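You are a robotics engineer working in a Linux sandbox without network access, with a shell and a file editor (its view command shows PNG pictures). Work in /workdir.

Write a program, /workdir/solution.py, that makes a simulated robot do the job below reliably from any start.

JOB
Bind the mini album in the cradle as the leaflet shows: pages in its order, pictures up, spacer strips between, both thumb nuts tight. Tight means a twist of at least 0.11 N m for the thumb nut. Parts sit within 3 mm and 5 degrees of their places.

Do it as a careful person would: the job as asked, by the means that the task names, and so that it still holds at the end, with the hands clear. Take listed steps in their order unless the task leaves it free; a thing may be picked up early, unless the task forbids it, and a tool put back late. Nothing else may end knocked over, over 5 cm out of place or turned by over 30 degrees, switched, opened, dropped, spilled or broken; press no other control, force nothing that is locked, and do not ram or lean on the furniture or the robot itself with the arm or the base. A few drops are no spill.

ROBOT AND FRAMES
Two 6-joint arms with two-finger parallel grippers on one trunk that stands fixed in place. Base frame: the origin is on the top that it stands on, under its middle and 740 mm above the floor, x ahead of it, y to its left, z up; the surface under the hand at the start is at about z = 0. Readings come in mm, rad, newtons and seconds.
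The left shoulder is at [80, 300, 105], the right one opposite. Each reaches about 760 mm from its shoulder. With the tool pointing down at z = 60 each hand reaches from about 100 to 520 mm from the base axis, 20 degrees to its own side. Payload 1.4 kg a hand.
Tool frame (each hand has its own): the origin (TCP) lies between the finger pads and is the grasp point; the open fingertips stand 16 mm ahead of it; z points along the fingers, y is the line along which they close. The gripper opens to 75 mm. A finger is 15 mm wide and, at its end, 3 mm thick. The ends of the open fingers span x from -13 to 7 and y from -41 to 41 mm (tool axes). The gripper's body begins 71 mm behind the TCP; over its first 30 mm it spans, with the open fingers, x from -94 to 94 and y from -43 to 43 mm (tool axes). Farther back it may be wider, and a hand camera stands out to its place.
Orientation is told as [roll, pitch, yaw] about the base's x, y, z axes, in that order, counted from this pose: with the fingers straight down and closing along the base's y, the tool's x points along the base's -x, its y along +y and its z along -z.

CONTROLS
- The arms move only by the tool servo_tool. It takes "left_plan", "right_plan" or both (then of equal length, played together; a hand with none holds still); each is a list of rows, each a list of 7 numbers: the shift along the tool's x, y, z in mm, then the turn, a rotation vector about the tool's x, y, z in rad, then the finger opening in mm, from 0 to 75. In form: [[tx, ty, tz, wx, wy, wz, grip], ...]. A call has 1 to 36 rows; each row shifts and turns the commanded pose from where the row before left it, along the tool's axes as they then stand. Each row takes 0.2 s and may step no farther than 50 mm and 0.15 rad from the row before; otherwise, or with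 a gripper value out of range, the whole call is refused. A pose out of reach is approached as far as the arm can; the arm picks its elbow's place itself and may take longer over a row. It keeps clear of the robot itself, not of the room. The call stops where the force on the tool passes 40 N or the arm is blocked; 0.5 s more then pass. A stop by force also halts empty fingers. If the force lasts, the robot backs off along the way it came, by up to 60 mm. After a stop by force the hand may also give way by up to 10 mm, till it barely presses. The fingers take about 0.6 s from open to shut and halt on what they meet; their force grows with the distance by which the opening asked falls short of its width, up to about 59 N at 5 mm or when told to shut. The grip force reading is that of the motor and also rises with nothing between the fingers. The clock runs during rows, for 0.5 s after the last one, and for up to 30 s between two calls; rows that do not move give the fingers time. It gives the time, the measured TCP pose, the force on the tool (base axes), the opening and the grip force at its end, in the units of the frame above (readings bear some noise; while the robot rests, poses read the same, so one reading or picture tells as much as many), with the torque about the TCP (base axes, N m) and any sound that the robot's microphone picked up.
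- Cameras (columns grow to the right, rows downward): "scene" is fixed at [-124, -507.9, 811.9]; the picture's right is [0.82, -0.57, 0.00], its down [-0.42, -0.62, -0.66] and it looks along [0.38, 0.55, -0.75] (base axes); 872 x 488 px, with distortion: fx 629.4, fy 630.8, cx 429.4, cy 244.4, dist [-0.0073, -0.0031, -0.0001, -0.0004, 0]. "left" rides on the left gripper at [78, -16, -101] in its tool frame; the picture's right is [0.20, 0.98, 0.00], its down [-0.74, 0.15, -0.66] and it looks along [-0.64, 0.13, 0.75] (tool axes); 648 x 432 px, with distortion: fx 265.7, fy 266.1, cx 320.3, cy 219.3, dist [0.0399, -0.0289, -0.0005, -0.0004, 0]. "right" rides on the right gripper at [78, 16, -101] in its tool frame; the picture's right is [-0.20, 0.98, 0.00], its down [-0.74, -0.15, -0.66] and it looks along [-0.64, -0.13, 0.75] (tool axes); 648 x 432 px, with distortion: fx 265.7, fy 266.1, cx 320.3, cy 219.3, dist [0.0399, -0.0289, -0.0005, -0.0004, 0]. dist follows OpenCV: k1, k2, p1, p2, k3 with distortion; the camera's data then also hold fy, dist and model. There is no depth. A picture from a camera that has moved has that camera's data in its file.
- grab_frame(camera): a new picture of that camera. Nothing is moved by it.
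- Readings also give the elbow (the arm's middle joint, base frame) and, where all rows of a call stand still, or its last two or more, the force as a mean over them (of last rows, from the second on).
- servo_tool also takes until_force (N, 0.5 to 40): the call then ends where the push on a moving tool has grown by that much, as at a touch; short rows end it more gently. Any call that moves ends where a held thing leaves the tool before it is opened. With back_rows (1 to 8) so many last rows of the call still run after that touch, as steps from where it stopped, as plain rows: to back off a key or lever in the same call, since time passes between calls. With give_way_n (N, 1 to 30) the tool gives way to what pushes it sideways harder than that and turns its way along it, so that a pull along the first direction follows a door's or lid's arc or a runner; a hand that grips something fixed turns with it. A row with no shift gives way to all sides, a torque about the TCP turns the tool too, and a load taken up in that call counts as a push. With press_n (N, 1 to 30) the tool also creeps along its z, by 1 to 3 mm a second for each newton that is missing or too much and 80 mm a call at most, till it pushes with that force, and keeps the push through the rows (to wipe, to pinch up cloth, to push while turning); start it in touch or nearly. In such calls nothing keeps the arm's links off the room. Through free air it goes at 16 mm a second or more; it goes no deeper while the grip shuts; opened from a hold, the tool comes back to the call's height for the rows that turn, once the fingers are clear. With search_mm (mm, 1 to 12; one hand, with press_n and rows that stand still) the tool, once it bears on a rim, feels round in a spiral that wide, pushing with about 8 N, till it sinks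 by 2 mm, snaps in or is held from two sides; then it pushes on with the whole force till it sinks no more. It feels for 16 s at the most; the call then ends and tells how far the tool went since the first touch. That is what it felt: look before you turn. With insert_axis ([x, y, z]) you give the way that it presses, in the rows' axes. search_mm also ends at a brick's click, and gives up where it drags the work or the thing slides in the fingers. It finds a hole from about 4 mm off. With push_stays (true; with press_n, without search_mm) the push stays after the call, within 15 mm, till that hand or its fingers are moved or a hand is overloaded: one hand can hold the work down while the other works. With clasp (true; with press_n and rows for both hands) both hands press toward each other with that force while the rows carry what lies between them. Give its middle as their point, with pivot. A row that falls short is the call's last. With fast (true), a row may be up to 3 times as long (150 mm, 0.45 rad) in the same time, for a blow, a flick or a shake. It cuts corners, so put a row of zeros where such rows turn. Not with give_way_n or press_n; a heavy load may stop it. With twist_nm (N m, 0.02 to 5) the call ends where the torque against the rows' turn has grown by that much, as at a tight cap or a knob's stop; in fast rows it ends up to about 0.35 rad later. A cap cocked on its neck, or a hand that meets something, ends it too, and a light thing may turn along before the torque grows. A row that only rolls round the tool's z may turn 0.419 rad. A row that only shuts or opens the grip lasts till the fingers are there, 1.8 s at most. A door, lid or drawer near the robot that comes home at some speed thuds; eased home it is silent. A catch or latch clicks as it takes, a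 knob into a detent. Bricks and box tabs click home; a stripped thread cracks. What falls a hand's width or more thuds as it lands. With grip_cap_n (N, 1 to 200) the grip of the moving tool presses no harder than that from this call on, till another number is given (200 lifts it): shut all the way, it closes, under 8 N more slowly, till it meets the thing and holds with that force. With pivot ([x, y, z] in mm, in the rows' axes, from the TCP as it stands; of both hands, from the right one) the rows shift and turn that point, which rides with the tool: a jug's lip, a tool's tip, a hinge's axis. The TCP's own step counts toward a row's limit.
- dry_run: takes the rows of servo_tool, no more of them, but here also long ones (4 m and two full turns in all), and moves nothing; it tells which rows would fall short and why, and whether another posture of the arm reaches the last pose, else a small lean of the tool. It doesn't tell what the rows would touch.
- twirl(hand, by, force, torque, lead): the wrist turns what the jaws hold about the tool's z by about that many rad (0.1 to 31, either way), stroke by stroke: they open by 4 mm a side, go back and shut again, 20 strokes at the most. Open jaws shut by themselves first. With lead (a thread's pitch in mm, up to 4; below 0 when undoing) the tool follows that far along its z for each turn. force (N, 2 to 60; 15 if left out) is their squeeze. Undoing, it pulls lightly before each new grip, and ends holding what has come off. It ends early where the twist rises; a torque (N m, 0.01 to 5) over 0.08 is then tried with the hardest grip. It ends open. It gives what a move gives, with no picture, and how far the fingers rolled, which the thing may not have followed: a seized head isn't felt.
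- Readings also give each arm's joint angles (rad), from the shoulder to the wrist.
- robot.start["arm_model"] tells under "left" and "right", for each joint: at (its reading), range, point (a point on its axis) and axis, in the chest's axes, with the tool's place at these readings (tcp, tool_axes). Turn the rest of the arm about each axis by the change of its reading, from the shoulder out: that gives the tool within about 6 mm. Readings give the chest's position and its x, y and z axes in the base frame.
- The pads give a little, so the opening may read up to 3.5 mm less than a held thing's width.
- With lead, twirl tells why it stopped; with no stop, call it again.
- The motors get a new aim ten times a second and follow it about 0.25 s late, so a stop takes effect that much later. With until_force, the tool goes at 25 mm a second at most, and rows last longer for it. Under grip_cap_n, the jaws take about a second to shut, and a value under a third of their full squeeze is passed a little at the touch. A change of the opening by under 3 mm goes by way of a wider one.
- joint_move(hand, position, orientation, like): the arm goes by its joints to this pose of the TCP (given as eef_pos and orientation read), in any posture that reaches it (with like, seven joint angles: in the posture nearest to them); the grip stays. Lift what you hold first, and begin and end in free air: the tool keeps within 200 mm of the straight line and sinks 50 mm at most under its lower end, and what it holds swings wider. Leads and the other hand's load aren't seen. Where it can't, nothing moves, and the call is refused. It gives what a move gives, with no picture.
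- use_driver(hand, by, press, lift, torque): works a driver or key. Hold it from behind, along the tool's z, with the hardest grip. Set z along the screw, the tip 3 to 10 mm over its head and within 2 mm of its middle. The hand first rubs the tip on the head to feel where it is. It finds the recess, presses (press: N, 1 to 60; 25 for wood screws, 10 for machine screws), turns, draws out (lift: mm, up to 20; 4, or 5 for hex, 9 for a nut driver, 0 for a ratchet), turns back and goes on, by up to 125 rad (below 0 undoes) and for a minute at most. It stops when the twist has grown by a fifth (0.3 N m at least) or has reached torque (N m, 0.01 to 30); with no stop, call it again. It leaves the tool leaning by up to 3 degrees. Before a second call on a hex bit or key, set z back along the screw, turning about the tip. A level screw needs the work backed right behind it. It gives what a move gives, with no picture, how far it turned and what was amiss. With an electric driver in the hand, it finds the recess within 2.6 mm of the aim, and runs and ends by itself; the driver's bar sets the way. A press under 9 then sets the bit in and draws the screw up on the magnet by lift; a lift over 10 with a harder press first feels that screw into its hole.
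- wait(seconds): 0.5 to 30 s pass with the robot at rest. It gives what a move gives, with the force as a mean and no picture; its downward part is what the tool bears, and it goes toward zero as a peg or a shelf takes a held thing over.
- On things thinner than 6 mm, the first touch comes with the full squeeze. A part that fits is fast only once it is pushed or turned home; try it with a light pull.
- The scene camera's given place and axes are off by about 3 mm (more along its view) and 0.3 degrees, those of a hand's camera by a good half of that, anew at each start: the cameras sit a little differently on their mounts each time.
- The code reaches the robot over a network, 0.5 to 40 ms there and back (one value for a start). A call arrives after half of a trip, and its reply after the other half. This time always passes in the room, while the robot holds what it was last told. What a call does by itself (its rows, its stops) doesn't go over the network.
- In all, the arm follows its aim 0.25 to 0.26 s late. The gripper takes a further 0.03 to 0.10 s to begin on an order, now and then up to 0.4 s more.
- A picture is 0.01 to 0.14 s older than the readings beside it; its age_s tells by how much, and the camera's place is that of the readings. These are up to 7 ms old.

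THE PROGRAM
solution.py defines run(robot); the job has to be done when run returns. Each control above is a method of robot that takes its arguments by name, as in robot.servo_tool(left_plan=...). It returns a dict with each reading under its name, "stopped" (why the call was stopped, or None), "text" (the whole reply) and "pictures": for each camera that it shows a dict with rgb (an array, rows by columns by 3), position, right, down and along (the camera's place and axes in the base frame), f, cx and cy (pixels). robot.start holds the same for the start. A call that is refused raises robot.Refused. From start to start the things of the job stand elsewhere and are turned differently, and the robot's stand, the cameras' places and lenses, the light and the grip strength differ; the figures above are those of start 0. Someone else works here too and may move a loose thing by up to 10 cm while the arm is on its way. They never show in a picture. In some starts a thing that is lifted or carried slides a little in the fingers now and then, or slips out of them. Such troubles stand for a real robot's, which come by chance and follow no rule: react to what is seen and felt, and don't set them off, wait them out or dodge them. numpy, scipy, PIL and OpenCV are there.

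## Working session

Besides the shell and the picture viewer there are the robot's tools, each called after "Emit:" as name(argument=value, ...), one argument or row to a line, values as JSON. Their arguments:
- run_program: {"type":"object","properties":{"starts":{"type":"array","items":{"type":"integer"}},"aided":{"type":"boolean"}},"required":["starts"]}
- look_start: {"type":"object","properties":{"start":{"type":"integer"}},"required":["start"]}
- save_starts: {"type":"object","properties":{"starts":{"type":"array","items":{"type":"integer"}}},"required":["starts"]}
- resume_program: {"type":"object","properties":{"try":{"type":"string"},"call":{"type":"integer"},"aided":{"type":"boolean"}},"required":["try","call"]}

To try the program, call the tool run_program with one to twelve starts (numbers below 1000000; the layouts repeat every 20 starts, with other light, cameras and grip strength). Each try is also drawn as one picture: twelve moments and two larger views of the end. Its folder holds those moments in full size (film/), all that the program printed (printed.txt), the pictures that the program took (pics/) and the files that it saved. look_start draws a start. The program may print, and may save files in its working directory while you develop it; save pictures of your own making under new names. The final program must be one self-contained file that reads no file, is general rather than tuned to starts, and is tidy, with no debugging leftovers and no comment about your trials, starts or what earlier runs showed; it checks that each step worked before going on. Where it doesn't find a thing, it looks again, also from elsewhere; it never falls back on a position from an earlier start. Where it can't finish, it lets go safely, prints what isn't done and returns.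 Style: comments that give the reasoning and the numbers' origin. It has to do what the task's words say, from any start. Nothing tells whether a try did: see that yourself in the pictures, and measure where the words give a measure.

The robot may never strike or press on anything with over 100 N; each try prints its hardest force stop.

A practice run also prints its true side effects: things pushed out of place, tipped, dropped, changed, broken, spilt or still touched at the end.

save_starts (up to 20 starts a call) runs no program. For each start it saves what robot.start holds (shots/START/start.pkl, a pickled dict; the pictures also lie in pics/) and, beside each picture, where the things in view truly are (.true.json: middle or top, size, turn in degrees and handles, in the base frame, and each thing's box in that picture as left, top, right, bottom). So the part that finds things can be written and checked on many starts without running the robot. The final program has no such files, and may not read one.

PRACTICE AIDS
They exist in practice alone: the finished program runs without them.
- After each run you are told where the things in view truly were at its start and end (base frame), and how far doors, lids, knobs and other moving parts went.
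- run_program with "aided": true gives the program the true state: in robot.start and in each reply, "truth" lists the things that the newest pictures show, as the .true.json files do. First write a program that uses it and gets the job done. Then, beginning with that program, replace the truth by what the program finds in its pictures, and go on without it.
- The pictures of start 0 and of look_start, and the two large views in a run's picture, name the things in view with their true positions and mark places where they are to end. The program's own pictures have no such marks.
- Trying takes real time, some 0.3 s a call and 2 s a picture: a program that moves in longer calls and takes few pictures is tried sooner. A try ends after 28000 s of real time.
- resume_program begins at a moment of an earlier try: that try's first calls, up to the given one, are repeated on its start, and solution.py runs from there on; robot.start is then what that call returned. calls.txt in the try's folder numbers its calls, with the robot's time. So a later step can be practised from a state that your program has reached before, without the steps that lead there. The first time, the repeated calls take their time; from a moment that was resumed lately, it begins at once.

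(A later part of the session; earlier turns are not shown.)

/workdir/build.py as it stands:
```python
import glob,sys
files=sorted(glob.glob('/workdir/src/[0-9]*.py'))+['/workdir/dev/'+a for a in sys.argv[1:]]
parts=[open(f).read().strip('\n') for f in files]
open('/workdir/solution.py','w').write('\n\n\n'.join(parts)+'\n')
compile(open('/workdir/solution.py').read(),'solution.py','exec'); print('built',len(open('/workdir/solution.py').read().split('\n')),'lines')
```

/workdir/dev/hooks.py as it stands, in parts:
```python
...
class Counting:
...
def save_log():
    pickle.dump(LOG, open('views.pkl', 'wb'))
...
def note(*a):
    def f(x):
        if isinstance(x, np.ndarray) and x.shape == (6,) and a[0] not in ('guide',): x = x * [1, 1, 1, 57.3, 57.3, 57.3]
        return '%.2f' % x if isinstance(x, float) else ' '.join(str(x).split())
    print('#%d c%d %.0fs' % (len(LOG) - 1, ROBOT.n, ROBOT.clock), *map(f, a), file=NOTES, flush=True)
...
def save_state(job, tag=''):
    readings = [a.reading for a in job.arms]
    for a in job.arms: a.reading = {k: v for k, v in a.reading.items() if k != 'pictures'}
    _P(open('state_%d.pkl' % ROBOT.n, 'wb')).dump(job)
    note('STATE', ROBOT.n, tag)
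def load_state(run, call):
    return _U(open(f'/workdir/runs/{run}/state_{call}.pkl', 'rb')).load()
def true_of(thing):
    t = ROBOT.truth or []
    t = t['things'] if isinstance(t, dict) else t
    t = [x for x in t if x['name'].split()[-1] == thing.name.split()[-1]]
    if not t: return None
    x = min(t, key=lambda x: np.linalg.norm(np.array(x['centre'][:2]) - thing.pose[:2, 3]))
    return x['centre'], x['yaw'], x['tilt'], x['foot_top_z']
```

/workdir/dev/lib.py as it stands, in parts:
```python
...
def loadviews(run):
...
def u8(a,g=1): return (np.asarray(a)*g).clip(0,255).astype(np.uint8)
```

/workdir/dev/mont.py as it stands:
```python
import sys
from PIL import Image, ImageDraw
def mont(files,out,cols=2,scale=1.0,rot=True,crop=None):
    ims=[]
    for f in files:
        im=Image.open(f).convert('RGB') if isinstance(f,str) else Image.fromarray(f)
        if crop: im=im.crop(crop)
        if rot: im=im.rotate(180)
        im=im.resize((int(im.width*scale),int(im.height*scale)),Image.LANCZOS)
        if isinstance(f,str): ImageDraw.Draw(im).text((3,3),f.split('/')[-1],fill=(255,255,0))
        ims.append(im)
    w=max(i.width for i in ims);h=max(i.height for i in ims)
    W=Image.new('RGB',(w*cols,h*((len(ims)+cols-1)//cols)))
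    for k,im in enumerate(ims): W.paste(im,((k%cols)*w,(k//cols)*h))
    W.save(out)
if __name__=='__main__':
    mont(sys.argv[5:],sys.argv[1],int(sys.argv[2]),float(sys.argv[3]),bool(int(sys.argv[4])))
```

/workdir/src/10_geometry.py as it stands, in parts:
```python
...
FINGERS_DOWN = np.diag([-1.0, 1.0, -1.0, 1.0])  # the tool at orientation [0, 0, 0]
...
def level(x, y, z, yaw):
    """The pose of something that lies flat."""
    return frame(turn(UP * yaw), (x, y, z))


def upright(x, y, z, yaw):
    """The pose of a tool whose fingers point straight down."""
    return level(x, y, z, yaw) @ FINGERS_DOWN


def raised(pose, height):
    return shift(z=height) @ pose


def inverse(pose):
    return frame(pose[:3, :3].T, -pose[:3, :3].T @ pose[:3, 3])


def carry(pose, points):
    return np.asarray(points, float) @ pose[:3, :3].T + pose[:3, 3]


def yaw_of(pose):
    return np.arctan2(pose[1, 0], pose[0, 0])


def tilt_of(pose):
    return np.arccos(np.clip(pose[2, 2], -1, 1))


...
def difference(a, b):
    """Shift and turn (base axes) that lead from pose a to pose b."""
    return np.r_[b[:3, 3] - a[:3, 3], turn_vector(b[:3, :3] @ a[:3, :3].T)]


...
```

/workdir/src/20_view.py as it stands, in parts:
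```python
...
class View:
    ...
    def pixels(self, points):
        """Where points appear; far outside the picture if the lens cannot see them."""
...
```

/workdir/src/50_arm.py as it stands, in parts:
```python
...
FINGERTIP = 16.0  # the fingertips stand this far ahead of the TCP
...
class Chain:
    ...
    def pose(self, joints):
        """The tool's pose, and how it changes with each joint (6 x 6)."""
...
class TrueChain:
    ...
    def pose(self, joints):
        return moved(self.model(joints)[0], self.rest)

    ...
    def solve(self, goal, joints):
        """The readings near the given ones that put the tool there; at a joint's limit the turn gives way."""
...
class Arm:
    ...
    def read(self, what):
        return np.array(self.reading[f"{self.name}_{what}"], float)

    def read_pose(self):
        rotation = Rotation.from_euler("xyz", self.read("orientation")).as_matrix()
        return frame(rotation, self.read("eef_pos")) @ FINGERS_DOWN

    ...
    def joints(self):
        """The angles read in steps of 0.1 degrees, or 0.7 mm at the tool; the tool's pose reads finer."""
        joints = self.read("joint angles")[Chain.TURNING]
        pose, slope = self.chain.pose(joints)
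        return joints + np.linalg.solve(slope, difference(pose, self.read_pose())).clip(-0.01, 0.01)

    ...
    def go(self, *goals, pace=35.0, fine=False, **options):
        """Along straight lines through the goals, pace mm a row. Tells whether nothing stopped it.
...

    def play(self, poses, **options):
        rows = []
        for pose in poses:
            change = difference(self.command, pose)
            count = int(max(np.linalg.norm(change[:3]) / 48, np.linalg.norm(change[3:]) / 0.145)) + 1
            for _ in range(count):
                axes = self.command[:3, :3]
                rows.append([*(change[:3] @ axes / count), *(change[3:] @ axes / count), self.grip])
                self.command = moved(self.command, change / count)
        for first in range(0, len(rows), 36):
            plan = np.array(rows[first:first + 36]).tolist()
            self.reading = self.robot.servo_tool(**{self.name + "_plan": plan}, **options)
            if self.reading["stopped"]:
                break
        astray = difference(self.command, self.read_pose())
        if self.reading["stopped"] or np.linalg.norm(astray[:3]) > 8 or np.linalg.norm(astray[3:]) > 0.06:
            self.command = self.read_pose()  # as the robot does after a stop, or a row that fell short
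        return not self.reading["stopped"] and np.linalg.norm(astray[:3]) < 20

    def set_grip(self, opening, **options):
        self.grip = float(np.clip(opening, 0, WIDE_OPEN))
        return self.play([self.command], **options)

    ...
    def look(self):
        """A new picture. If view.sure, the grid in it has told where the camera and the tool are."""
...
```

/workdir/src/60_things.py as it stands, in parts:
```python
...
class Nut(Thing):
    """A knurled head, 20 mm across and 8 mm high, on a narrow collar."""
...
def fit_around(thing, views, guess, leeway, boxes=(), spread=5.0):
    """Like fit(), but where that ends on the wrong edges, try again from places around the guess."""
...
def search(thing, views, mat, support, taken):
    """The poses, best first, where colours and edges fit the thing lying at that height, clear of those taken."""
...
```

```bash
cd /workdir/dev; cat > v.py <<'E'
from lib import *
V=loadviews('019_start1')
ims=[]; n=Nut()
for k in (8,10,11,12,13):
    v=V[k]; c=v.pixels(carry(v.tool,(0,0,12))).astype(int)
    ims.append(cv2.resize(u8(v.rgb[c[1]-90:c[1]+50,c[0]-70:c[0]+70][::-1,::-1],1.8),None,fx=2,fy=2,interpolation=cv2.INTER_CUBIC))
cv2.imwrite('/tmp/a.png',np.hstack(ims)[...,::-1])
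E
python v.py
```

```text
(no output)
```

View /tmp/a.png

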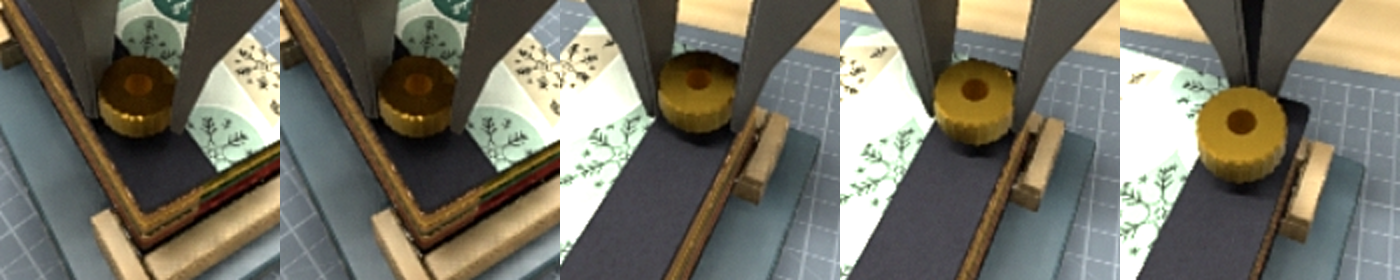

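```bash
cd /workdir; python - <<'E'
s=open('src/50_arm.py').read()
s=s.replace('''    def set_grip(self''','''    def roll(self, angle, pace=0.4, **options):
        """Turn the last joint alone, clockwise for one who looks along the fingers. Tells whether nothing stopped it."""
        count = int(np.ceil(abs(angle) / pace))
        plan = [[0.0, 0.0, 0.0, 0.0, 0.0, float(angle / count), self.grip]] * count
        self.reading = self.robot.servo_tool(**{self.name + "_plan": plan}, **options)
        self.command = self.read_pose() if self.reading["stopped"] else self.command @ level(0, 0, 0, angle)
        return not self.reading["stopped"]

    def set_grip(self''')
open('src/50_arm.py','w').write(s)
E
cat > dev/nut0.py <<'E'
def see_free(job, arm, nut, tag=''):
    view = arm.look()
    r = fit_around(nut, [view], nut.pose, (.02, .02, 3, .002, .002, .01))
    note(tag, view.sure, r.share, r.count, (inverse(job.album.pose) @ r.pose)[:3, 3], (inverse(job.album.pose) @ arm.pose)[:3, 3], arm.opening, float(arm.joints[5]), arm.read('contact_force'), arm.read('moment'), true_of(nut))
    nut.pose = r.pose
def run(robot):
    global ROBOT
    ROBOT = Counting(robot, 364)
    job = load_state('019_start1', 364)
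    try:
        for a in job.arms: a.reading = robot.start
        nut = job.nuts[0]; arm = job.left
        nut.pose = job.album.pose @ raised(nut.seat, 41.6)
        arm.set_grip(28); arm.load = None
        see_free(job, arm, nut, 'let go')
        for k in range(14):
            arm.roll(arm.joints[5] - 1.8)
            see_free(job, arm, nut, 'back')
            goal = upright(*nut.pose[:2, 3], nut.pose[2, 3] + 3 + FINGERTIP, 0)
            goal = upright(*goal[:3, 3], yaw_of(arm.pose @ FINGERS_DOWN))
            if np.linalg.norm((goal - arm.pose)[:3, 3]) > 1.0:
                arm.go(goal, fine=True, pace=3)
            arm.set_grip(0, grip_cap_n=10)
            see_free(job, arm, nut, 'shut')
            ok = arm.roll(3.6, twist_nm=0.08)
            see_free(job, arm, nut, 'turned')
            if not ok: break
            arm.set_grip(28)
        save_state(job, 'down')
    except Exception:
        print(traceback.format_exc()[-600:])
    save_log()
E
python build.py hooks.py nut0.py
```

```text
built 1449 lines
```

Emit:
resume_program(
  try="019_start1",
  call=364,
  aided=true,
)

```text
start 1: the program ran to its end; ended at 497 s after 111 calls; force stops 0; side effects: none; picture: runs/020_start1/film.png
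truly, at the start (base frame, mm): binding cradle middle [248.0, 68.0, 23.0], turned 171.0 degrees; post cover middle [225.0, -245.0, 42.0], turned -90.0 degrees; spacer strip middle [182.0, -95.0, 22.0], turned -89.0 degrees; album page middle [335.0, 231.0, 23.0], turned -87.0 degrees; spacer strip middle [236.0, -95.0, 22.0], turned -92.0 degrees; album page middle [225.0, 381.0, 23.0], turned -89.0 degrees; spacer strip middle [290.0, -95.0, 22.0], turned -90.0 degrees; album page middle [335.0, 381.0, 23.0], turned -91.0 degrees; spacer strip middle [344.0, -95.0, 22.0], turned -88.0 degrees; album page middle [225.0, 231.0, 23.0], turned -93.0 degrees; spacer strip middle [398.0, -95.0, 22.0], turned -91.0 degrees; patterned cover middle [335.0, -245.0, 22.0], turned -92.0 degrees; thumb nut middle [360.0, 105.0, 14.0], turned 90.0 degrees; thumb nut middle [360.0, 35.0, 14.0], turned 90.0 degrees; drying rest middle [280.0, -245.0, 14.0], turned -90.0 degrees; drying rest middle [280.0, 235.0, 14.0], turned -90.0 degrees
truly, at the end (base frame, mm): binding cradle middle [248.0, 68.0, 23.0], turned 171.0 degrees; post cover middle [247.0, 68.0, 54.0], turned -9.0 degrees; spacer strip middle [250.0, 88.0, 37.0], turned 171.0 degrees; album page middle [251.0, 68.0, 42.0], turned -9.0 degrees; spacer strip middle [250.0, 88.0, 56.0], turned -9.0 degrees; album page middle [252.0, 68.0, 48.0], turned -9.0 degrees; spacer strip middle [250.0, 88.0, 50.0], turned -9.0 degrees; album page middle [251.0, 68.0, 55.0], turned -9.0 degrees; spacer strip middle [250.0, 88.0, 43.0], turned -9.0 degrees; album page middle [252.0, 67.0, 61.0], turned -9.0 degrees; spacer strip middle [250.0, 88.0, 63.0], turned -9.0 degrees; patterned cover middle [247.0, 68.0, 66.0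], turned -10.0 degrees; thumb nut middle [216.0, 93.0, 74.0], turned 49.0 degrees; thumb nut middle [360.0, 35.0, 14.0], turned 90.0 degrees; project board middle [290.0, 70.0, 4.0], turned -90.0 degrees; drying rest middle [280.0, 235.0, 14.0], turned -90.0 degrees
```

```bash
cd /workdir; cat runs/020_start1/notes.txt | cut -c1-300
```

```text
#0 c366 369s let go True 0.75 63 [-35. 19. 41.95] [-34.4 18.48 59.83] 28.00 -0.01 [-0.3 0.6 0. ] [ 0. -0.04 0.05] ([216.0, 92.0, 80.0], 73.0, 0, [74.0, 86.0])
#1 c368 371s back True 0.53 51 [-35. 19. 41.07] [-31.44 17.87 57.66] 28.00 1.64 [ 0.9 -1.5 0.6] [ 0.02 -0.01 -0.05] ([216.0, 92.0, 80.0], 73.0, 0, [74.0, 86.0])
#2 c371 374s shut True 0.68 34 [-35. 19. 40.93] [-34.38 19.9 60.14] 19.50 1.64 [ 0.8 -0.6 0.1] [ 0.01 0.04 -0.02] ([216.0, 92.0, 80.0], 73.0, 0, [74.0, 86.0])
#3 c373 377s turned True 0.85 34 [-35. 19. 40.73] [-35.85 18.77 58.72] 19.40 -1.61 [ 2.5 -4.2 1.3] [-0.07 0.02 0.04] ([216.0, 93.0, 79.0], -135.0, 0, [73.0, 85.0])
#4 c376 381s back True 0.69 62 [-35. 19. 41.28] [-35.47 17.69 59.42] 28.10 1.45 [ 3.2 -3.5 1.8] [ 0.02 0.03 -0.07] ([216.0, 93.0, 79.0], -135.0, 0, [73.0, 85.0])
#5 c379 383s shut True 0.61 33 [-35. 19. 41.41] [-34.92 19.53 60.25] 19.60 1.46 [ 2.5 -2.9 1. ] [ 0.09 0.07 -0.06] ([216.0, 93.0, 79.0], -135.0, 0, [73.0, 85.0])
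#6 c381 386s turned True 0.82 34 [-35. 19. 40.52] [-35.05 19.82 59.58] 19.50 -1.81 [ 2.4 -4.5 0.1] [-0.12 0.04 0.06] ([215.0, 93.0, 79.0], 23.0, 1, [73.0, 85.0])
#7 c384 390s back True 0.61 67 [-35. 19. 40.88] [-34.82 20.15 60.54] 28.30 1.46 [ 2.8 -4.2 0.8] [ 0.02 0. -0.05] ([216.0, 93.0, 79.0], 23.0, 0, [73.0, 85.0])
#8 c387 392s shut True 0.61 33 [-35. 19. 40.84] [-34.66 19.78 59.74] 19.10 1.47 [-0.8 0.4 -0.5] [-0.01 0. -0.01] ([216.0, 93.0, 79.0], 23.0, 0, [73.0, 85.0])
#9 c389 396s turned True 0.76 34 [-35. 19. 39.44] [-35.36 19.34 59.23] 18.80 -1.80 [-0.7 2.4 0.3] [-0.09 -0.04 0.09] ([216.0, 93.0, 78.0], 180.0, 0, [72.0, 84.0])
#10 c392 399s back True 0.77 65 [-35. 19. 40.17] [-35.85 19.36 60.12] 27.90 1.46 [ 3.3 -3.9 1.1] [ 0. 0.01 -0.1 ] ([216.0, 93.0, 78.0], 180.0, 0, [72.0, 84.0])
#11 c395 402s shut True 0.66 32 [-35. 19. 40.2] [-35.24 19.13 59.69] 18.70 1.46 [ 1.5 -0.7 0.6] [-0.01 -0.02 0.01] ([216.0, 93.0, 78.0], 180.0, 0, [72.0, 84.0])
#12 c397 405s turned True 0.85 33 [-35. 19. 38.36] [-34.4 19.7 59.09] 18.70 -1.80 [ 1.8 -3.2 1.3] [-0.04 0.06 0.11] ([216.0, 93.0, 77.0], -26.0, 0, [71.0, 83.0])
#13 c400 408s back True 0.68 65 [-35. 19. 39.69] [-35.48 18.87 58.84] 28.30 1.46 [-3.1 0.9 -2.7] [-0.01 -0.04 -0.04] ([216.0, 93.0, 77.0], -26.0, 0, [71.0, 83.0])
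#14 c402 410s shut True 0.67 33 [-35. 19. 39.62] [-35.1 19.16 58.78] 18.90 1.46 [-0.6 0.2 -0.5] [-0.01 -0.01 0. ] ([216.0, 93.0, 77.0], -26.0, 0, [71.0, 83.0])
#15 c404 413s turned True 0.85 34 [-35. 19. 38.09] [-34.62 19.54 58.19] 18.90 -1.80 [-1.3 4.1 0.1] [-0.12 0.02 0.09] ([216.0, 93.0, 77.0], 127.0, 0, [71.0, 83.0])
#16 c407 417s back True 0.76 59 [-35. 19. 38.82] [-34.13 17.91 59.16] 28.00 1.46 [ 2.2 -2.2 0.7] [ 0.03 -0.04 -0.03] ([216.0, 93.0, 77.0], 127.0, 0, [71.0, 83.0])
#17 c410 419s shut True 0.66 32 [-35. 19. 39.13] [-35.09 19.34 57.86] 19.30 1.46 [ 1. -1.8 1. ] [ 0.04 0. -0.03] ([216.0, 93.0, 77.0], 127.0, 0, [71.0, 83.0])
#18 c412 422s turned True 0.94 34 [-35. 19. 37.37] [-34.79 19.67 57.04] 19.30 -1.80 [ 1.7 -4.2 3.2] [-0.07 0.02 0.03] ([216.0, 93.0, 76.0], -78.0, 0, [70.0, 82.0])
#19 c415 426s back True 0.71 63 [-35. 19. 38.48] [-34.75 19.17 57.21] 28.30 1.46 [ 3.2 -4.1 1.6] [ 0.01 -0.02 -0.03] ([216.0, 93.0, 76.0], -78.0, 0, [70.0, 82.0])
#20 c417 428s shut True 0.78 32 [-35. 19. 38.53] [-35.09 19.38 57.05] 19.10 1.46 [-0.6 0.2 0.8] [ 0.04 -0.01 0. ] ([216.0, 93.0, 76.0], -78.0, 0, [70.0, 82.0])
#21 c419 431s turned True 0.88 34 [-35. 19. 37.22] [-35.03 19.72 56.51] 19.10 -1.80 [ 2.1 -5.1 -0.9] [-0.06 -0.04 0.09] ([215.0, 93.0, 76.0], 77.0, 0, [70.0, 82.0])
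#22 c422 434s back True 0.74 65 [-35. 19. 37.91] [-34.35 19.1 58.76] 28.30 1.46 [ 4.8 -3.1 1.2] [ 0. -0.01 -0.05] ([216.0, 93.0, 76.0], 77.0, 0, [70.0, 82.0])
#23 c425 436s shut True 0.85 33 [-35. 19. 37.92] [-35.03 19.48 56.78] 19.50 1.46 [ 0.5 -0.1 0.2] [ 0.01 -0.01 0. ] ([216.0, 93.0, 76.0], 77.0, 0, [70.0, 82.0])
#24 c427 440s turned True 0.94 33 [-35. 19. 36.33] [-33.75 20.14 55.52] 18.90 -1.79 [ 3.1 -4.3 2. ] [-0.07 -0.03 0.06] ([216.0, 93.0, 75.0], -118.0, 0, [69.0, 81.0])
#25 c430 443s back True 0.75 64 [-35.01 19. 37.41] [-35.62 18.48 55.51] 28.20 1.45 [ 3.4 -4.6 1.3] [ 0.02 0. -0.04] ([216.0, 93.0, 75.0], -118.0, 0, [69.0, 81.0])
#26 c433 446s shut True 0.79 33 [-35.01 19. 37.43] [-34.83 19.85 56.97] 19.00 1.46 [ 2.4 -3.2 0.3] [ 0.08 0.04 -0.02] ([216.0, 93.0, 75.0], -118.0, 0, [69.0, 81.0])
#27 c435 450s turned True 0.85 34 [-35. 19. 35.51] [-35.34 19.49 56.02] 19.00 -1.80 [ 1.5 -4.2 3.2] [-0.1 0.04 0.07] ([216.0, 93.0, 74.0], 35.0, 0, [68.0, 80.0])
#28 c438 453s back True 0.82 65 [-35.01 19.01 36.76] [-35.46 20.03 56.56] 27.90 1.45 [ 3.3 -3.2 1. ] [ 0.01 0.05 -0.06] ([216.0, 93.0, 74.0], 34.0, 0, [68.0, 80.0])
#29 c441 455s shut True 0.85 33 [-35.01 19.01 36.71] [-34.85 19.48 56.63] 19.30 1.46 [-0.1 0.8 -0.6] [-0.03 0.02 0. ] ([216.0, 93.0, 74.0], 34.0, 0, [68.0, 80.0])
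#30 c443 458s turned True 0.79 34 [-35.01 19.01 35.36] [-35.02 19.49 55.62] 19.30 -1.80 [ 3.4 -4.3 0.3] [-0.03 0.07 0.03] ([216.0, 93.0, 74.0], -172.0, 0, [68.0, 80.0])
#31 c446 462s back True 0.77 61 [-35.01 19.01 36.08] [-34.09 18.69 55.51] 28.60 1.46 [ 2.6 -3.8 1.9] [ 0.01 0.02 -0.04] ([216.0, 93.0, 74.0], -172.0, 0, [68.0, 80.0])
#32 c449 464s shut True 0.75 32 [-35.01 19.01 36.21] [-35.19 19.39 56.03] 19.20 1.46 [ 1.9 -3.4 1.5] [ 0.11 0.07 -0.01] ([216.0, 93.0, 74.0], -172.0, 0, [68.0, 80.0])
#33 c451 468s turned True 0.74 34 [-35.01 19.01 34.25] [-35.36 19.71 54.92] 19.10 -1.79 [ 2.2 -3.6 3.5] [0.02 0.03 0.11] ([216.0, 93.0, 74.0], 63.0, 1, [68.0, 80.0])
#34 c454 472s back True 0.88 68 [-35.01 19.01 35.86] [-35.63 19.27 55.59] 28.30 1.45 [ 4. -3.9 1.3] [ 0. -0.02 -0.01] ([216.0, 93.0, 74.0], 63.0, 0, [68.0, 80.0])
#35 c456 473s shut True 0.81 32 [-35.01 19.01 35.91] [-35.45 19.03 55.5 ] 19.00 1.46 [ 2.4 -3.3 1.6] [0.14 0.03 0. ] ([216.0, 93.0, 74.0], 63.0, 0, [68.0, 80.0])
#36 c458 477s turned True 0.83 36 [-35.01 19.01 34.12] [-35.09 19.34 55.1 ] 19.60 -1.80 [ 2.7 -3.6 0.7] [-0.05 0.01 0.1 ] ([216.0, 93.0, 74.0], 52.0, 0, [68.0, 80.0])
#37 c461 481s back True 0.83 65 [-35.01 19.01 35.72] [-36.33 19.15 55.74] 28.30 1.46 [-2.1 -0.9 -0.5] [ 0.01 -0.02 -0.07] ([216.0, 93.0, 74.0], 52.0, 0, [68.0, 80.0])
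#38 c464 483s shut True 0.79 33 [-35.01 19.01 35.87] [-35.22 18.84 54.92] 18.80 1.46 [-1.1 -1.3 0. ] [ 0.03 -0.03 -0.02] ([216.0, 93.0, 74.0], 52.0, 0, [68.0, 80.0])
#39 c466 486s turned True 0.82 34 [-35.01 19.01 34.27] [-34.99 19.21 53.36] 19.70 -1.80 [ 2.9 -3.8 1. ] [0.01 0.09 0.05] ([216.0, 93.0, 74.0], 50.0, 0, [68.0, 80.0])
#40 c469 490s back True 0.86 58 [-35.01 19.01 35.81] [-34.04 18.36 54.99] 28.30 1.46 [ 2.8 -3.7 0.7] [ 0.02 0.01 -0.03] ([216.0, 93.0, 74.0], 50.0, 0, [68.0, 80.0])
#41 c472 492s shut True 0.79 33 [-35.01 19.01 35.83] [-35.12 19.44 54.81] 19.10 1.47 [-0.8 -0.6 0.1] [-0.03 -0.05 0.01] ([216.0, 93.0, 74.0], 51.0, 0, [68.0, 80.0])
#42 c474 496s turned True 0.76 34 [-35.01 19.01 34.35] [-35.25 19.58 53.43] 19.30 -1.79 [ 0. 0.1 -0.2] [-0.04 -0.03 0.08] ([216.0, 93.0, 74.0], 49.0, 0, [68.0, 80.0])
#42 c475 497s STATE 475 down
```

```bash
cd /workdir/dev; cat > v.py <<'E'
from lib import *
V=loadviews('020_start1')
for v in V[:16]:
    true=v.pose@inverse(v.mount); 
    print(v.index,v.sure,'true yaw %.3f'%yaw_of(true@FINGERS_DOWN),'j6 %.3f j1 %.3f'%(v.joints[5],v.joints[0]),'told yaw %.3f'%yaw_of(v.told@inverse(v.mount)@FINGERS_DOWN),'tilt %.3f'%tilt_of(true@FINGERS_DOWN),v.clock)
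E
python v.py
```

```text
0 True true yaw -0.886 j6 -0.012 j1 0.922 told yaw -0.934 tilt 0.009 369.2
1 True true yaw 0.924 j6 1.637 j1 0.754 told yaw 0.881 tilt 0.009 371.0
2 True true yaw 0.931 j6 1.640 j1 0.757 told yaw 0.882 tilt 0.002 373.6
3 True true yaw -2.660 j6 -1.614 j1 1.097 told yaw -2.713 tilt 0.011 377.4
4 True true yaw 0.737 j6 1.453 j1 0.758 told yaw 0.693 tilt 0.007 380.9
5 True true yaw 0.747 j6 1.458 j1 0.756 told yaw 0.701 tilt 0.005 383.1
6 True true yaw -2.848 j6 -1.808 j1 1.086 told yaw -2.895 tilt 0.017 386.5
7 True true yaw 0.747 j6 1.458 j1 0.753 told yaw 0.704 tilt 0.003 389.9
8 True true yaw 0.756 j6 1.468 j1 0.759 told yaw 0.707 tilt 0.002 392.2
9 True true yaw -2.841 j6 -1.797 j1 1.092 told yaw -2.890 tilt 0.013 395.6
10 True true yaw 0.744 j6 1.459 j1 0.757 told yaw 0.700 tilt 0.002 398.9
11 True true yaw 0.749 j6 1.463 j1 0.758 told yaw 0.703 tilt 0.002 401.6
12 True true yaw -2.844 j6 -1.800 j1 1.090 told yaw -2.892 tilt 0.012 404.9
13 True true yaw 0.743 j6 1.461 j1 0.757 told yaw 0.701 tilt 0.001 408.4
14 True true yaw 0.746 j6 1.460 j1 0.758 told yaw 0.700 tilt 0.001 410.0
15 True true yaw -2.842 j6 -1.796 j1 1.094 told yaw -2.893 tilt 0.011 413.1
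```

```bash
cd /workdir; python - <<'E'
s=open('src/50_arm.py').read()
a=s.index('    def roll(self'); b=s.index('    def set_grip(self')
s=s[:a]+'''    def swivel(self, start, angle, pace=0.35, **options):
        """From the pose `start`, turn about the tool's z by an angle, pace rad a row. Tells whether nothing stopped it.

        The TCP lies beside the last joint's axis, so the whole arm takes part, and its errors would
        lead a plain roll some millimetres astray.
        """
        path, joints = [], self.joints
        for part in np.linspace(0, angle, int(np.ceil(abs(angle) / pace)) + 1)[1:]:
            joints = self.true.solve(start @ level(0, 0, 0, part), joints)
            path.append(self.chain.pose(joints)[0])
        return self.play(path, fast=pace > 0.14, **options)

'''+s[b:]
s=s.replace('''    def play(self, poses, **options):
        rows = []
        for pose in poses:
            change = difference(self.command, pose)
            count = int(max(np.linalg.norm(change[:3]) / 48, np.linalg.norm(change[3:]) / 0.145)) + 1
''','''    def play(self, poses, **options):
        rows, most_turn = [], 0.44 if options.get("fast") else 0.145
        for pose in poses:
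            change = difference(self.command, pose)
            count = int(max(np.linalg.norm(change[:3]) / 48, np.linalg.norm(change[3:]) / most_turn)) + 1
''')
open('src/50_arm.py','w').write(s)
E
cat > dev/nut0.py <<'E'
def see_free(job, arm, nut, tag=''):
    view = arm.look()
    note(tag, view.sure, (inverse(job.album.pose) @ arm.pose)[:3, 3], '%.3f' % yaw_of(arm.pose @ FINGERS_DOWN), arm.opening, arm.read('finger_force'), float(arm.joints[5]), arm.read('contact_force'), arm.read('moment'), true_of(nut))
def run(robot):
    global ROBOT
    ROBOT = Counting(robot, 475)
    job = load_state('020_start1', 475)
    try:
        for a in job.arms: a.reading = robot.start
        nut = job.nuts[0]; arm = job.left
        nut.pose = job.album.pose @ raised(nut.seat, 35.6)
        def centred(): return upright(*nut.pose[:2, 3], nut.pose[2, 3] + 3 + FINGERTIP, yaw_of(arm.pose @ FINGERS_DOWN))
        arm.swivel(centred(), -3.3)
        see_free(job, arm, nut, 'back')
        arm.go(centred(), fine=True, pace=3)
        arm.set_grip(0, grip_cap_n=40)
        see_free(job, arm, nut, 'shut')
        save_state(job, 'firm')
        start = centred()
        for k in range(22):
            ok = arm.swivel(start @ level(0, 0, 0, .06 * k), 0.06, pace=0.03)
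            see_free(job, arm, nut, 'turned %d' % k)
    except Exception:
        print(traceback.format_exc()[-600:])
    save_log()
E
python build.py hooks.py nut0.py
```

```text
built 1446 lines
```

Emit:
resume_program(
  try="020_start1",
  call=475,
  aided=true,
)

```text
start 1: the program ran to its end; ended at 525 s after 49 calls; force stops 0; side effects: album nut0 is still touched; picture: runs/021_start1/film.png
truly, at the start (base frame, mm): binding cradle middle [248.0, 68.0, 23.0], turned 171.0 degrees; post cover middle [225.0, -245.0, 42.0], turned -90.0 degrees; spacer strip middle [182.0, -95.0, 22.0], turned -89.0 degrees; album page middle [335.0, 231.0, 23.0], turned -87.0 degrees; spacer strip middle [236.0, -95.0, 22.0], turned -92.0 degrees; album page middle [225.0, 381.0, 23.0], turned -89.0 degrees; spacer strip middle [290.0, -95.0, 22.0], turned -90.0 degrees; album page middle [335.0, 381.0, 23.0], turned -91.0 degrees; spacer strip middle [344.0, -95.0, 22.0], turned -88.0 degrees; album page middle [225.0, 231.0, 23.0], turned -93.0 degrees; spacer strip middle [398.0, -95.0, 22.0], turned -91.0 degrees; patterned cover middle [335.0, -245.0, 22.0], turned -92.0 degrees; thumb nut middle [360.0, 105.0, 14.0], turned 90.0 degrees; thumb nut middle [360.0, 35.0, 14.0], turned 90.0 degrees; drying rest middle [280.0, -245.0, 14.0], turned -90.0 degrees; drying rest middle [280.0, 235.0, 14.0], turned -90.0 degrees
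truly, at the end (base frame, mm): binding cradle middle [248.0, 68.0, 23.0], turned 171.0 degrees; post cover middle [248.0, 68.0, 54.0], turned -9.0 degrees; spacer strip middle [251.0, 87.0, 37.0], turned 170.0 degrees; album page middle [252.0, 68.0, 42.0], turned -10.0 degrees; spacer strip middle [250.0, 87.0, 57.0], turned -10.0 degrees; album page middle [252.0, 68.0, 49.0], turned -10.0 degrees; spacer strip middle [251.0, 87.0, 50.0], turned -10.0 degrees; album page middle [252.0, 68.0, 55.0], turned -10.0 degrees; spacer strip middle [250.0, 87.0, 44.0], turned -10.0 degrees; album page middle [252.0, 66.0, 62.0], turned -10.0 degrees; patterned cover middle [247.0, 68.0, 66.0], turned -10.0 degrees; thumb nut middle [216.0, 92.0, 74.0], turned 21.0 degrees; thumb nut middle [360.0, 35.0, 14.0], turned 90.0 degrees; project board middle [290.0, 70.0, 4.0], turned -90.0 degrees; drying rest middle [280.0, 235.0, 14.0], turned -90.0 degrees; drying rest middle [290.0, -95.0, 14.0], turned -90.0 degrees
```

```bash
cd /workdir; cat runs/021_start1/notes.txt | cut -c1-300
```

```text
#0 c477 500s back True [-35.61 18.84 53.81] 0.446 28.30 0.1 1.18 [ 3. -4.2 0.3] [ 0. -0.01 0.01] ([216.0, 93.0, 74.0], 49.0, 0, [68.0, 80.0])
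#1 c480 502s shut True [-34.91 18.53 54.69] 0.454 18.90 36.1 1.18 [-0.8 0.2 0. ] [-0.02 -0.01 0.02] ([216.0, 92.0, 74.0], 50.0, 0, [68.0, 80.0])
#1 c480 502s STATE 480 firm
#2 c482 503s turned 0 True [-34.63 18.82 54.68] 0.420 18.90 35.9 1.15 [3.5 0. 4.5] [-0.08 0.11 0.2 ] ([217.0, 92.0, 74.0], 48.0, 0, [68.0, 80.0])
#3 c484 504s turned 1 True [-34.67 18.91 54.64] 0.361 18.90 36.2 1.09 [-1.3 4.3 2.2] [-0.09 0. 0.21] ([217.0, 92.0, 74.0], 44.0, 0, [68.0, 80.0])
#4 c486 505s turned 2 True [-34.68 18.97 54.67] 0.297 18.90 35.6 1.03 [-2.3 3.7 -0.3] [-0.02 -0.05 0.19] ([217.0, 92.0, 74.0], 41.0, 0, [68.0, 80.0])
#5 c488 506s turned 3 True [-34.69 18.99 54.67] 0.241 18.90 36.1 0.98 [-2.8 4.6 1.1] [-0.01 -0.03 0.28] ([217.0, 92.0, 74.0], 38.0, 0, [68.0, 80.0])
#6 c490 507s turned 4 True [-34.73 18.96 54.73] 0.183 18.90 36.3 0.93 [-3.5 3.7 1.7] [-0.04 -0.1 0.29] ([217.0, 92.0, 74.0], 35.0, 0, [68.0, 80.0])
#7 c492 508s turned 5 True [-34.78 19.02 54.64] 0.126 18.90 36.0 0.87 [-0.4 2.4 1.9] [ 0.1 -0.01 0.31] ([217.0, 92.0, 74.0], 32.0, 0, [68.0, 80.0])
#8 c494 509s turned 6 True [-34.87 19.01 54.56] 0.069 18.90 36.3 0.83 [0.8 1. 0.6] [-0.01 -0.05 0.35] ([217.0, 92.0, 74.0], 29.0, 0, [68.0, 80.0])
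#9 c496 510s turned 7 True [-35.22 19.06 54.54] 0.010 19.00 36.8 0.77 [-2.9 3.8 -0.1] [0.03 0.01 0.31] ([217.0, 92.0, 74.0], 28.0, 0, [68.0, 80.0])
#10 c498 511s turned 8 True [-35.13 18.98 54.72] -0.056 19.00 36.9 0.71 [-3.6 2.2 0.4] [ 0.07 -0.03 0.28] ([217.0, 92.0, 74.0], 28.0, 0, [68.0, 80.0])
#11 c500 512s turned 9 True [-35.01 19.09 54.78] -0.121 18.90 37.1 0.65 [-1.7 5.2 -0.1] [ 0.01 -0.13 0.24] ([217.0, 92.0, 74.0], 27.0, 0, [68.0, 80.0])
#12 c502 513s turned 10 True [-34.91 19.25 54.5 ] -0.180 18.70 36.5 0.60 [1.3 0.8 2.5] [-0.01 0. 0.25] ([217.0, 92.0, 74.0], 27.0, 0, [68.0, 80.0])
#13 c504 514s turned 11 True [-34.66 19.33 54.36] -0.249 18.60 35.4 0.54 [1.4 0.3 3. ] [0.04 0.03 0.17] ([217.0, 92.0, 74.0], 27.0, 0, [68.0, 80.0])
#14 c506 515s turned 12 True [-34.29 19.23 54.33] -0.307 18.30 34.5 0.49 [-1. 5. 1.2] [-0.07 0.02 0.2 ] ([217.0, 92.0, 74.0], 27.0, 0, [68.0, 80.0])
#15 c508 516s turned 13 True [-33.94 18.92 54.55] -0.358 18.30 34.6 0.45 [-1.9 5.2 1.2] [-0.13 0.04 0.3 ] ([217.0, 92.0, 74.0], 27.0, 0, [68.0, 80.0])
#16 c510 517s turned 14 True [-33.78 19.01 54.42] -0.407 18.60 35.0 0.40 [-0.8 2.1 0.2] [ 0.06 -0.08 0.36] ([217.0, 92.0, 74.0], 25.0, 0, [68.0, 80.0])
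#17 c512 518s turned 15 True [-33.94 18.89 54.65] -0.469 18.60 35.5 0.35 [-1.9 2.9 -0.9] [ 0.06 -0.06 0.33] ([217.0, 92.0, 74.0], 23.0, 0, [68.0, 80.0])
#18 c514 519s turned 16 True [-34.38 18.81 54.84] -0.529 18.70 36.9 0.30 [-2.3 5.1 -0.7] [-0.17 0.06 0.4 ] ([216.0, 92.0, 74.0], 22.0, 1, [68.0, 80.0])
#19 c516 520s turned 17 True [-34.59 19.21 54.49] -0.587 19.00 36.4 0.25 [ 4.3 -2.7 5.1] [-0.04 0.02 0.41] ([217.0, 92.0, 74.0], 22.0, 0, [68.0, 80.0])
#20 c518 522s turned 18 True [-34.73 19.4 54.28] -0.655 19.10 37.7 0.19 [ 3.9 -3.1 4.6] [-0.05 0.04 0.38] ([217.0, 92.0, 74.0], 21.0, 0, [68.0, 80.0])
#21 c520 523s turned 19 True [-34.67 19.34 54.31] -0.717 19.10 36.7 0.14 [ 4.2 -1.7 3.8] [-0.22 0.06 0.29] ([216.0, 92.0, 74.0], 21.0, 0, [68.0, 80.0])
#22 c522 524s turned 20 True [-34.99 19.52 54.39] -0.778 19.00 36.6 0.09 [0.8 2.8 0. ] [-0.13 -0.05 0.25] ([216.0, 92.0, 74.0], 21.0, 0, [68.0, 80.0])
#23 c524 525s turned 21 True [-34.7 19.15 54.64] -0.850 18.90 36.0 0.02 [ 3.5 -1.9 1.8] [0.03 0.05 0.18] ([216.0, 92.0, 74.0], 21.0, 1, [68.0, 80.0])
```

```bash
cd /workdir/dev; cat > v.py <<'E'
from lib import *
V=loadviews('021_start1'); W=loadviews('020_start1')
ims=[]
for v in (W[3],W[42],V[0],V[23]):
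    c=v.pixels(carry(v.tool,(0,0,12))).astype(int)
    ims.append(cv2.resize(u8(v.rgb[max(c[1]-250,0):c[1]+40,c[0]-170:c[0]+170][::-1,::-1],1.4),None,fx=1.6,fy=1.6,interpolation=cv2.INTER_CUBIC)[:420])
    print([(t['name'][-5:],t['centre'][2],t['tilt'],t['foot_top_z']) for t in v.truth if 'page' in t['name'] or 'cover' in t['name']])
cv2.imwrite('/tmp/a.png',np.vstack([np.hstack(ims[:2]),np.hstack(ims[2:])])[...,::-1])
E
python v.py
```

```text
[('cover', 54.0, 0, [32.0, 76.0]), (' page', 42.0, 1, [38.0, 46.0]), (' page', 48.0, 1, [44.0, 52.0]), (' page', 54.0, 2, [50.0, 59.0]), (' page', 61.0, 2, [56.0, 65.0]), ('cover', 66.0, 2, [62.0, 69.0])]
[('cover', 54.0, 0, [32.0, 76.0]), (' page', 42.0, 0, [39.0, 45.0]), (' page', 49.0, 0, [45.0, 52.0]), (' page', 55.0, 0, [52.0, 58.0]), (' page', 61.0, 0, [58.0, 65.0]), ('cover', 66.0, 0, [65.0, 68.0])]
[('cover', 54.0, 0, [32.0, 75.0]), (' page', 42.0, 0, [39.0, 45.0]), (' page', 48.0, 0, [45.0, 51.0]), (' page', 55.0, 0, [52.0, 58.0]), (' page', 61.0, 0, [58.0, 64.0]), ('cover', 66.0, 0, [65.0, 68.0])]
[('cover', 54.0, 1, [32.0, 76.0]), (' page', 42.0, 1, [39.0, 46.0]), (' page', 49.0, 1, [45.0, 52.0]), (' page', 55.0, 1, [52.0, 58.0]), (' page', 62.0, 1, [58.0, 65.0]), ('cover', 66.0, 1, [65.0, 68.0])]
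```

View /tmp/a.png

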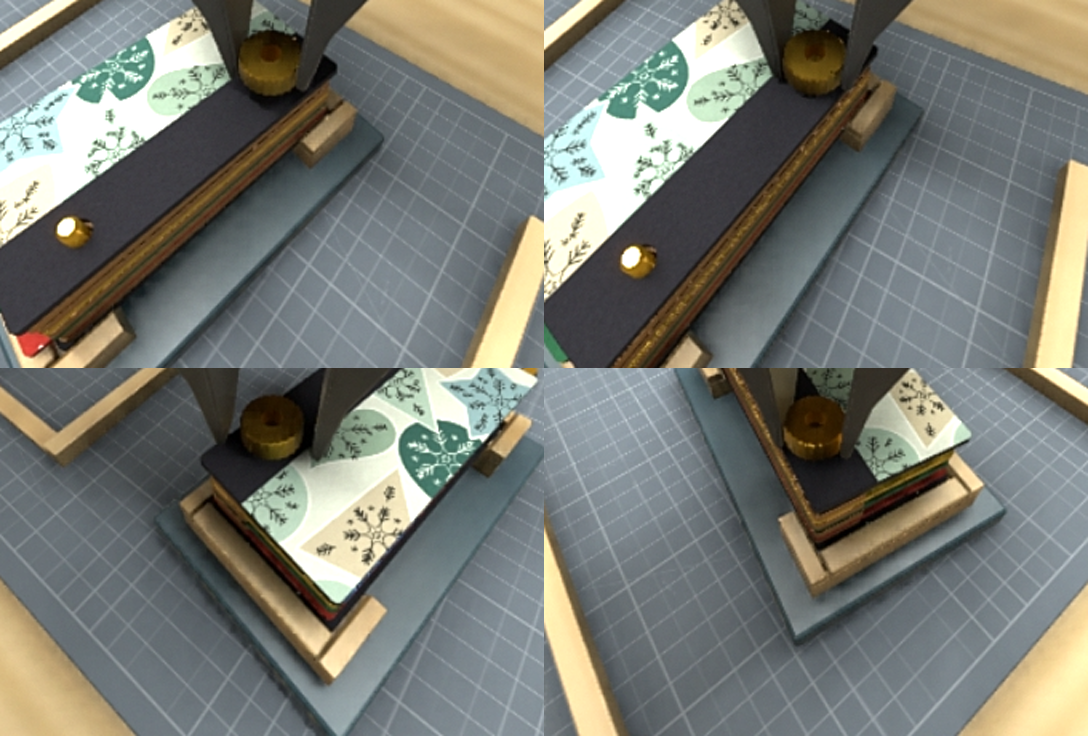

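```bash
cd /workdir; python - <<'E'
import re,glob,numpy as np
np.set_printoptions(precision=2,suppress=True,linewidth=200)
D={}
for f in sorted(glob.glob('runs/01[56]*/notes.txt')):
    name=None
    for l in open(f):
        m=re.search(r'PLAN (.*?) (left|right)',l)
        if m: name=m[1].split()[-1] if 'cover' not in m[1] else m[1]
        m=re.search(r'seated (\S+) (\d+) \[(.*?)\]',l)
        if m: D.setdefault(name,[]).append([float(m[1]),int(m[2]),*map(float,m[3].split())])
        m=re.search(r'album (True|False) (\S+) (\d+) (\S+) (\d+) \[(.*?)\] \[(.*?)\]',l)
        if m: D.setdefault('album',[]).append([float(m[2]),int(m[3]),float(m[4]),int(m[5]),*map(float,m[6].split()),*map(float,m[7].split())])
        m=re.search(r'held (.*?) (True|False) (\S+) (\d+) \[(.*?)\] (\S+) \[(.*?)\]',l)
        if m: D.setdefault('held '+name,[]).append([m[2]=='True',float(m[3]),int(m[4]),float(m[6]),float(m[7].split()[2])])
for k,a in D.items():
    a=np.array(a); print(k,len(a)); print(np.percentile(a,[0,5,50,95,100],axis=0))
E
grep -c guide runs/01[56]*/notes.txt; grep -h STOP runs/01[56]*/notes.txt | cut -d' ' -f4- | sort | uniq -c
```

```text
held post cover 133
[[  1.     0.68 229.    59.    -3.9 ]
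 [  1.     0.74 230.    59.    -2.98]
 [  1.     0.86 251.    59.2    0.9 ]
 [  1.     0.94 279.    59.4    8.64]
 [  1.     0.96 279.    59.5   12.3 ]]
post cover 10
[[  0.76 294.    -0.74  -0.74   0.23  -0.31  -0.77  -0.13]
 [  0.77 294.    -0.54  -0.71   0.41  -0.26  -0.74  -0.13]
 [  0.84 346.    -0.01  -0.42   1.14  -0.03  -0.5    0.01]
 [  0.87 346.     0.36   0.23   2.1    0.81  -0.09   0.15]
 [  0.87 346.     0.4    0.35   2.64   1.27   0.03   0.16]]
held strip 387
[[ 1.    0.73 69.   19.   -4.1 ]
 [ 1.    0.83 71.   19.   -2.9 ]
 [ 1.    0.99 73.   19.3   1.  ]
 [ 1.    1.   75.   19.4   4.88]
 [ 1.    1.   77.   19.5  15.6 ]]
strip 37
[[  0.88 128.    -0.95  -1.14   0.05  -1.16  -1.15  -0.36]
 [  0.91 128.    -0.74  -0.81   0.18  -0.84  -1.1   -0.29]
 [  0.93 128.     0.21  -0.09   1.    -0.23  -0.45   0.04]
 [  0.96 128.     1.02   0.93   1.75   0.53   0.25   0.26]
 [  0.97 128.     1.51   1.11   2.08   0.92   0.48   0.29]]
held page 246
[[  1.     0.86 184.    56.9   -4.5 ]
 [  1.     0.88 185.    56.9   -2.8 ]
 [  1.     0.93 189.    57.2    1.1 ]
 [  1.     0.97 195.    57.4    2.5 ]
 [  1.     0.98 201.    57.4    4.3 ]]
page 29
[[  0.87 246.    -0.51  -0.55  -0.31  -1.74  -2.03  -0.35]
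 [  0.88 246.    -0.4   -0.53  -0.19  -1.09  -1.77  -0.31]
 [  0.93 246.     0.     0.09   0.45   0.12  -0.58   0.01]
 [  0.98 246.     0.42   0.83   1.09   0.98   0.08   0.37]
 [  0.98 246.     0.51   0.85   1.22   1.73   0.37   0.5 ]]
held patterned cover 39
[[  1.     0.82 158.    59.1   -4.1 ]
 [  1.     0.83 158.    59.1   -3.45]
 [  1.     0.88 159.    59.2    1.1 ]
 [  1.     0.91 162.    59.3    2.3 ]
 [  1.     0.93 162.    59.3    3.1 ]]
patterned cover 7
[[  0.85 206.    -3.58  -1.25  -0.61  -1.97 -14.8   -0.56]
 [  0.86 206.    -2.68  -1.04  -0.61  -1.42 -11.06  -0.43]
 [  0.89 206.    -0.17  -0.21  -0.55  -0.02  -2.16  -0.05]
 [  0.91 206.     0.65   0.48   3.7    1.7   -0.5    0.08]
 [  0.91 206.     0.68   0.6    5.48   2.09  -0.44   0.12]]
album 107
[[  0.67 113.     0.56  40.    -1.02  -0.68  -0.01  -0.11  -0.05  -0.75  -0.7   -0.78]
 [  0.81 115.     0.65  47.    -0.51  -0.44  -0.01  -0.01   0.    -0.36  -0.67  -0.58]
 [  0.92 144.     0.78  80.     0.01  -0.03   0.     0.     0.     0.    -0.21  -0.03]
 [  0.97 342.1    0.9  128.     0.49   0.46  -0.     0.01   0.01   0.37   0.34   0.56]
 [  0.98 346.     0.98 128.     1.5    1.29   0.     0.07   0.11   0.6    0.45   0.83]]
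runs/015_start0/notes.txt:61
runs/015_start2/notes.txt:22
runs/015_start4/notes.txt:40
runs/015_start6/notes.txt:68
runs/016_start1/notes.txt:69
runs/016_start13/notes.txt:72
runs/016_start15/notes.txt:92
runs/016_start3/notes.txt:98
runs/016_start5/notes.txt:44
runs/016_start7/notes.txt:71
```

```bash
cd /workdir; for f in runs/01[56]*/notes.txt; do echo $f $(grep seated $f | tail -1 | cut -c1-100) $(grep TRUE $f | tail -1| cut -c1-100); done; f=$(grep -l "\-14.8" runs/01[56]*/notes.txt | head -1); tail -22 $f | cut -c1-170
```

```text
runs/015_start0/notes.txt #126 c294 285s seated 0.88 206 [-3.58 0.6 -0.61 -0.15 -2.16 -0.03] #126 c294 285s TRUE None [230.21 22.3 63.68]
runs/015_start2/notes.txt #43 c93 91s seated 0.93 128 [-0.05 0.87 1.07 -0.33 -0.01 -0.01] #43 c93 91s TRUE None [248.39 -78.3 35.86]
runs/015_start4/notes.txt #67 c145 130s seated 0.91 246 [ 0.42 0.5 0.45 -0.3 -0.58 0.03] #67 c145 130s TRUE None [280.68 70.55 39.29]
runs/015_start6/notes.txt #133 c308 297s seated 0.90 206 [ 0.59 -1.25 5.48 0.3 -14.8 -0.56] #127 c293 279s TRUE None [246.99 21.31 61.18]
runs/016_start1/notes.txt #149 c340 342s seated 0.89 206 [-0.57 -0.28 -0.44 2.09 -0.63 -0.13] #149 c340 342s TRUE ([248.0, 68.0, 54.0], -9.0, 0, [32.0, 76.0]) [247.59 68.29 64.23]
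runs/016_start13/notes.txt #150 c340 330s seated 0.89 206 [-0.17 -0.54 -0.5 0.79 -2.19 -0.09] #150 c340 330s TRUE ([267.0, 67.0, 65.0], -66.0, 2, [62.0, 68.0]) [268.83 67.16 64.11]
runs/016_start15/notes.txt #170 c382 354s seated 0.91 206 [ 0.68 0.19 -0.59 -1.97 -0.44 -0.05] #170 c382 354s TRUE ([234.0, 50.0, 54.0], -168.0, 0, [32.0, 76.0]) [235.65 49.2 64.05]
runs/016_start3/notes.txt #180 c402 362s seated 0.85 206 [-0.09 0.09 -0.61 -0.07 -1.75 -0.02] #180 c402 362s TRUE ([281.0, 19.0, 54.0], -90.0, 0, [32.0, 76.0]) [280.54 20.09 64.1 ]
runs/016_start5/notes.txt #35 c74 76s seated 0.76 346 [ 0.31 -0.65 2.64 1.27 -0.7 -0.11] #35 c74 76s TRUE ([281.0, 70.0, 57.0], -90.0, 3, [32.0, 81.0]) [282. 69.8 31.92]
runs/016_start7/notes.txt #151 c344 346s seated 0.87 206 [-0.3 -0.21 -0.55 -0.02 -2.35 0.12] #151 c344 346s TRUE ([281.0, 19.0, 54.0], -90.0, 0, [32.0, 76.0]) [281.1 19.44 64.01]
#124 c285 272s album True 0.54 195 [-0.15 -0.13 -0.01 -0. -0. 0.14]
#125 c287 274s held spacer strip True 0.96 75 [ 0.05 0.01 -0.06 0.01 0.01 0.01] 19.40 [-0.2 -0.4 0.8]
#125 c287 274s guide [ -1.71 0.62 -51.53 -1.03 0.62 -51.85] False
#126 c289 275s held spacer strip True 0.96 75 [-0.01 0.01 0.02 0.09 -0.1 -0.04] 19.40 [2.9 6.1 0.7]
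#126 c289 275s guide [ -0.36 0.61 -45.62 -0.3 0.61 -45.59] False
#127 c293 279s seated 0.91 128 [ 0.33 -0.66 0.92 -0.31 -0.9 0.04]
#127 c293 279s album True 0.84 283 [ 0.1 -0.13 -0.01 -0. 0. -0.11]
#127 c293 279s TRUE None [246.99 21.31 61.18]
#127 c293 279s STATE 293 patterned cover
#127 c293 279s PLAN patterned cover right 0.00 [ 1. -0. 0.]
#128 c295 282s lying patterned cover True 0.92 206 [-0.02 -0.08 0.04 -0.01 0.04 0.01]
#129 c297 284s lying patterned cover True 0.89 200 [-0.02 0.05 0.03 -0.02 0.04 0.04]
#129 c297 284s grasp error [ 0.61 -0.82 0.74]
#129 c298 286s shut 59.30 25.4
#130 c300 287s held patterned cover True 0.91 161 [-0.22 0.07 -0.22 -0.15 0.18 0.01] 59.30 [ 0.4 -0.6 -3.4]
#131 c302 291s held patterned cover True 0.88 161 [-0.05 -0.01 0.12 -0.08 0.01 -0. ] 59.30 [-0.7 -0.5 1.8]
#131 c302 291s album True 0.64 199 [ 0. -0.28 -0. 0. -0.01 0.37]
#132 c304 293s held patterned cover True 0.89 161 [ 0.06 0. 2.25 0.19 -1.21 0.04] 59.30 [2.6 4.8 2.2]
#132 c304 293s guide [ -0.31 1.72 -47.51 0.32 1.7 -46.19] False
#133 c308 297s seated 0.90 206 [ 0.59 -1.25 5.48 0.3 -14.8 -0.56]
#133 c308 297s album True 0.36 230 [ 0.67 4.39 -0. 0.02 0.01 -0.56]
#133 c308 297s STATE 308 end
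```

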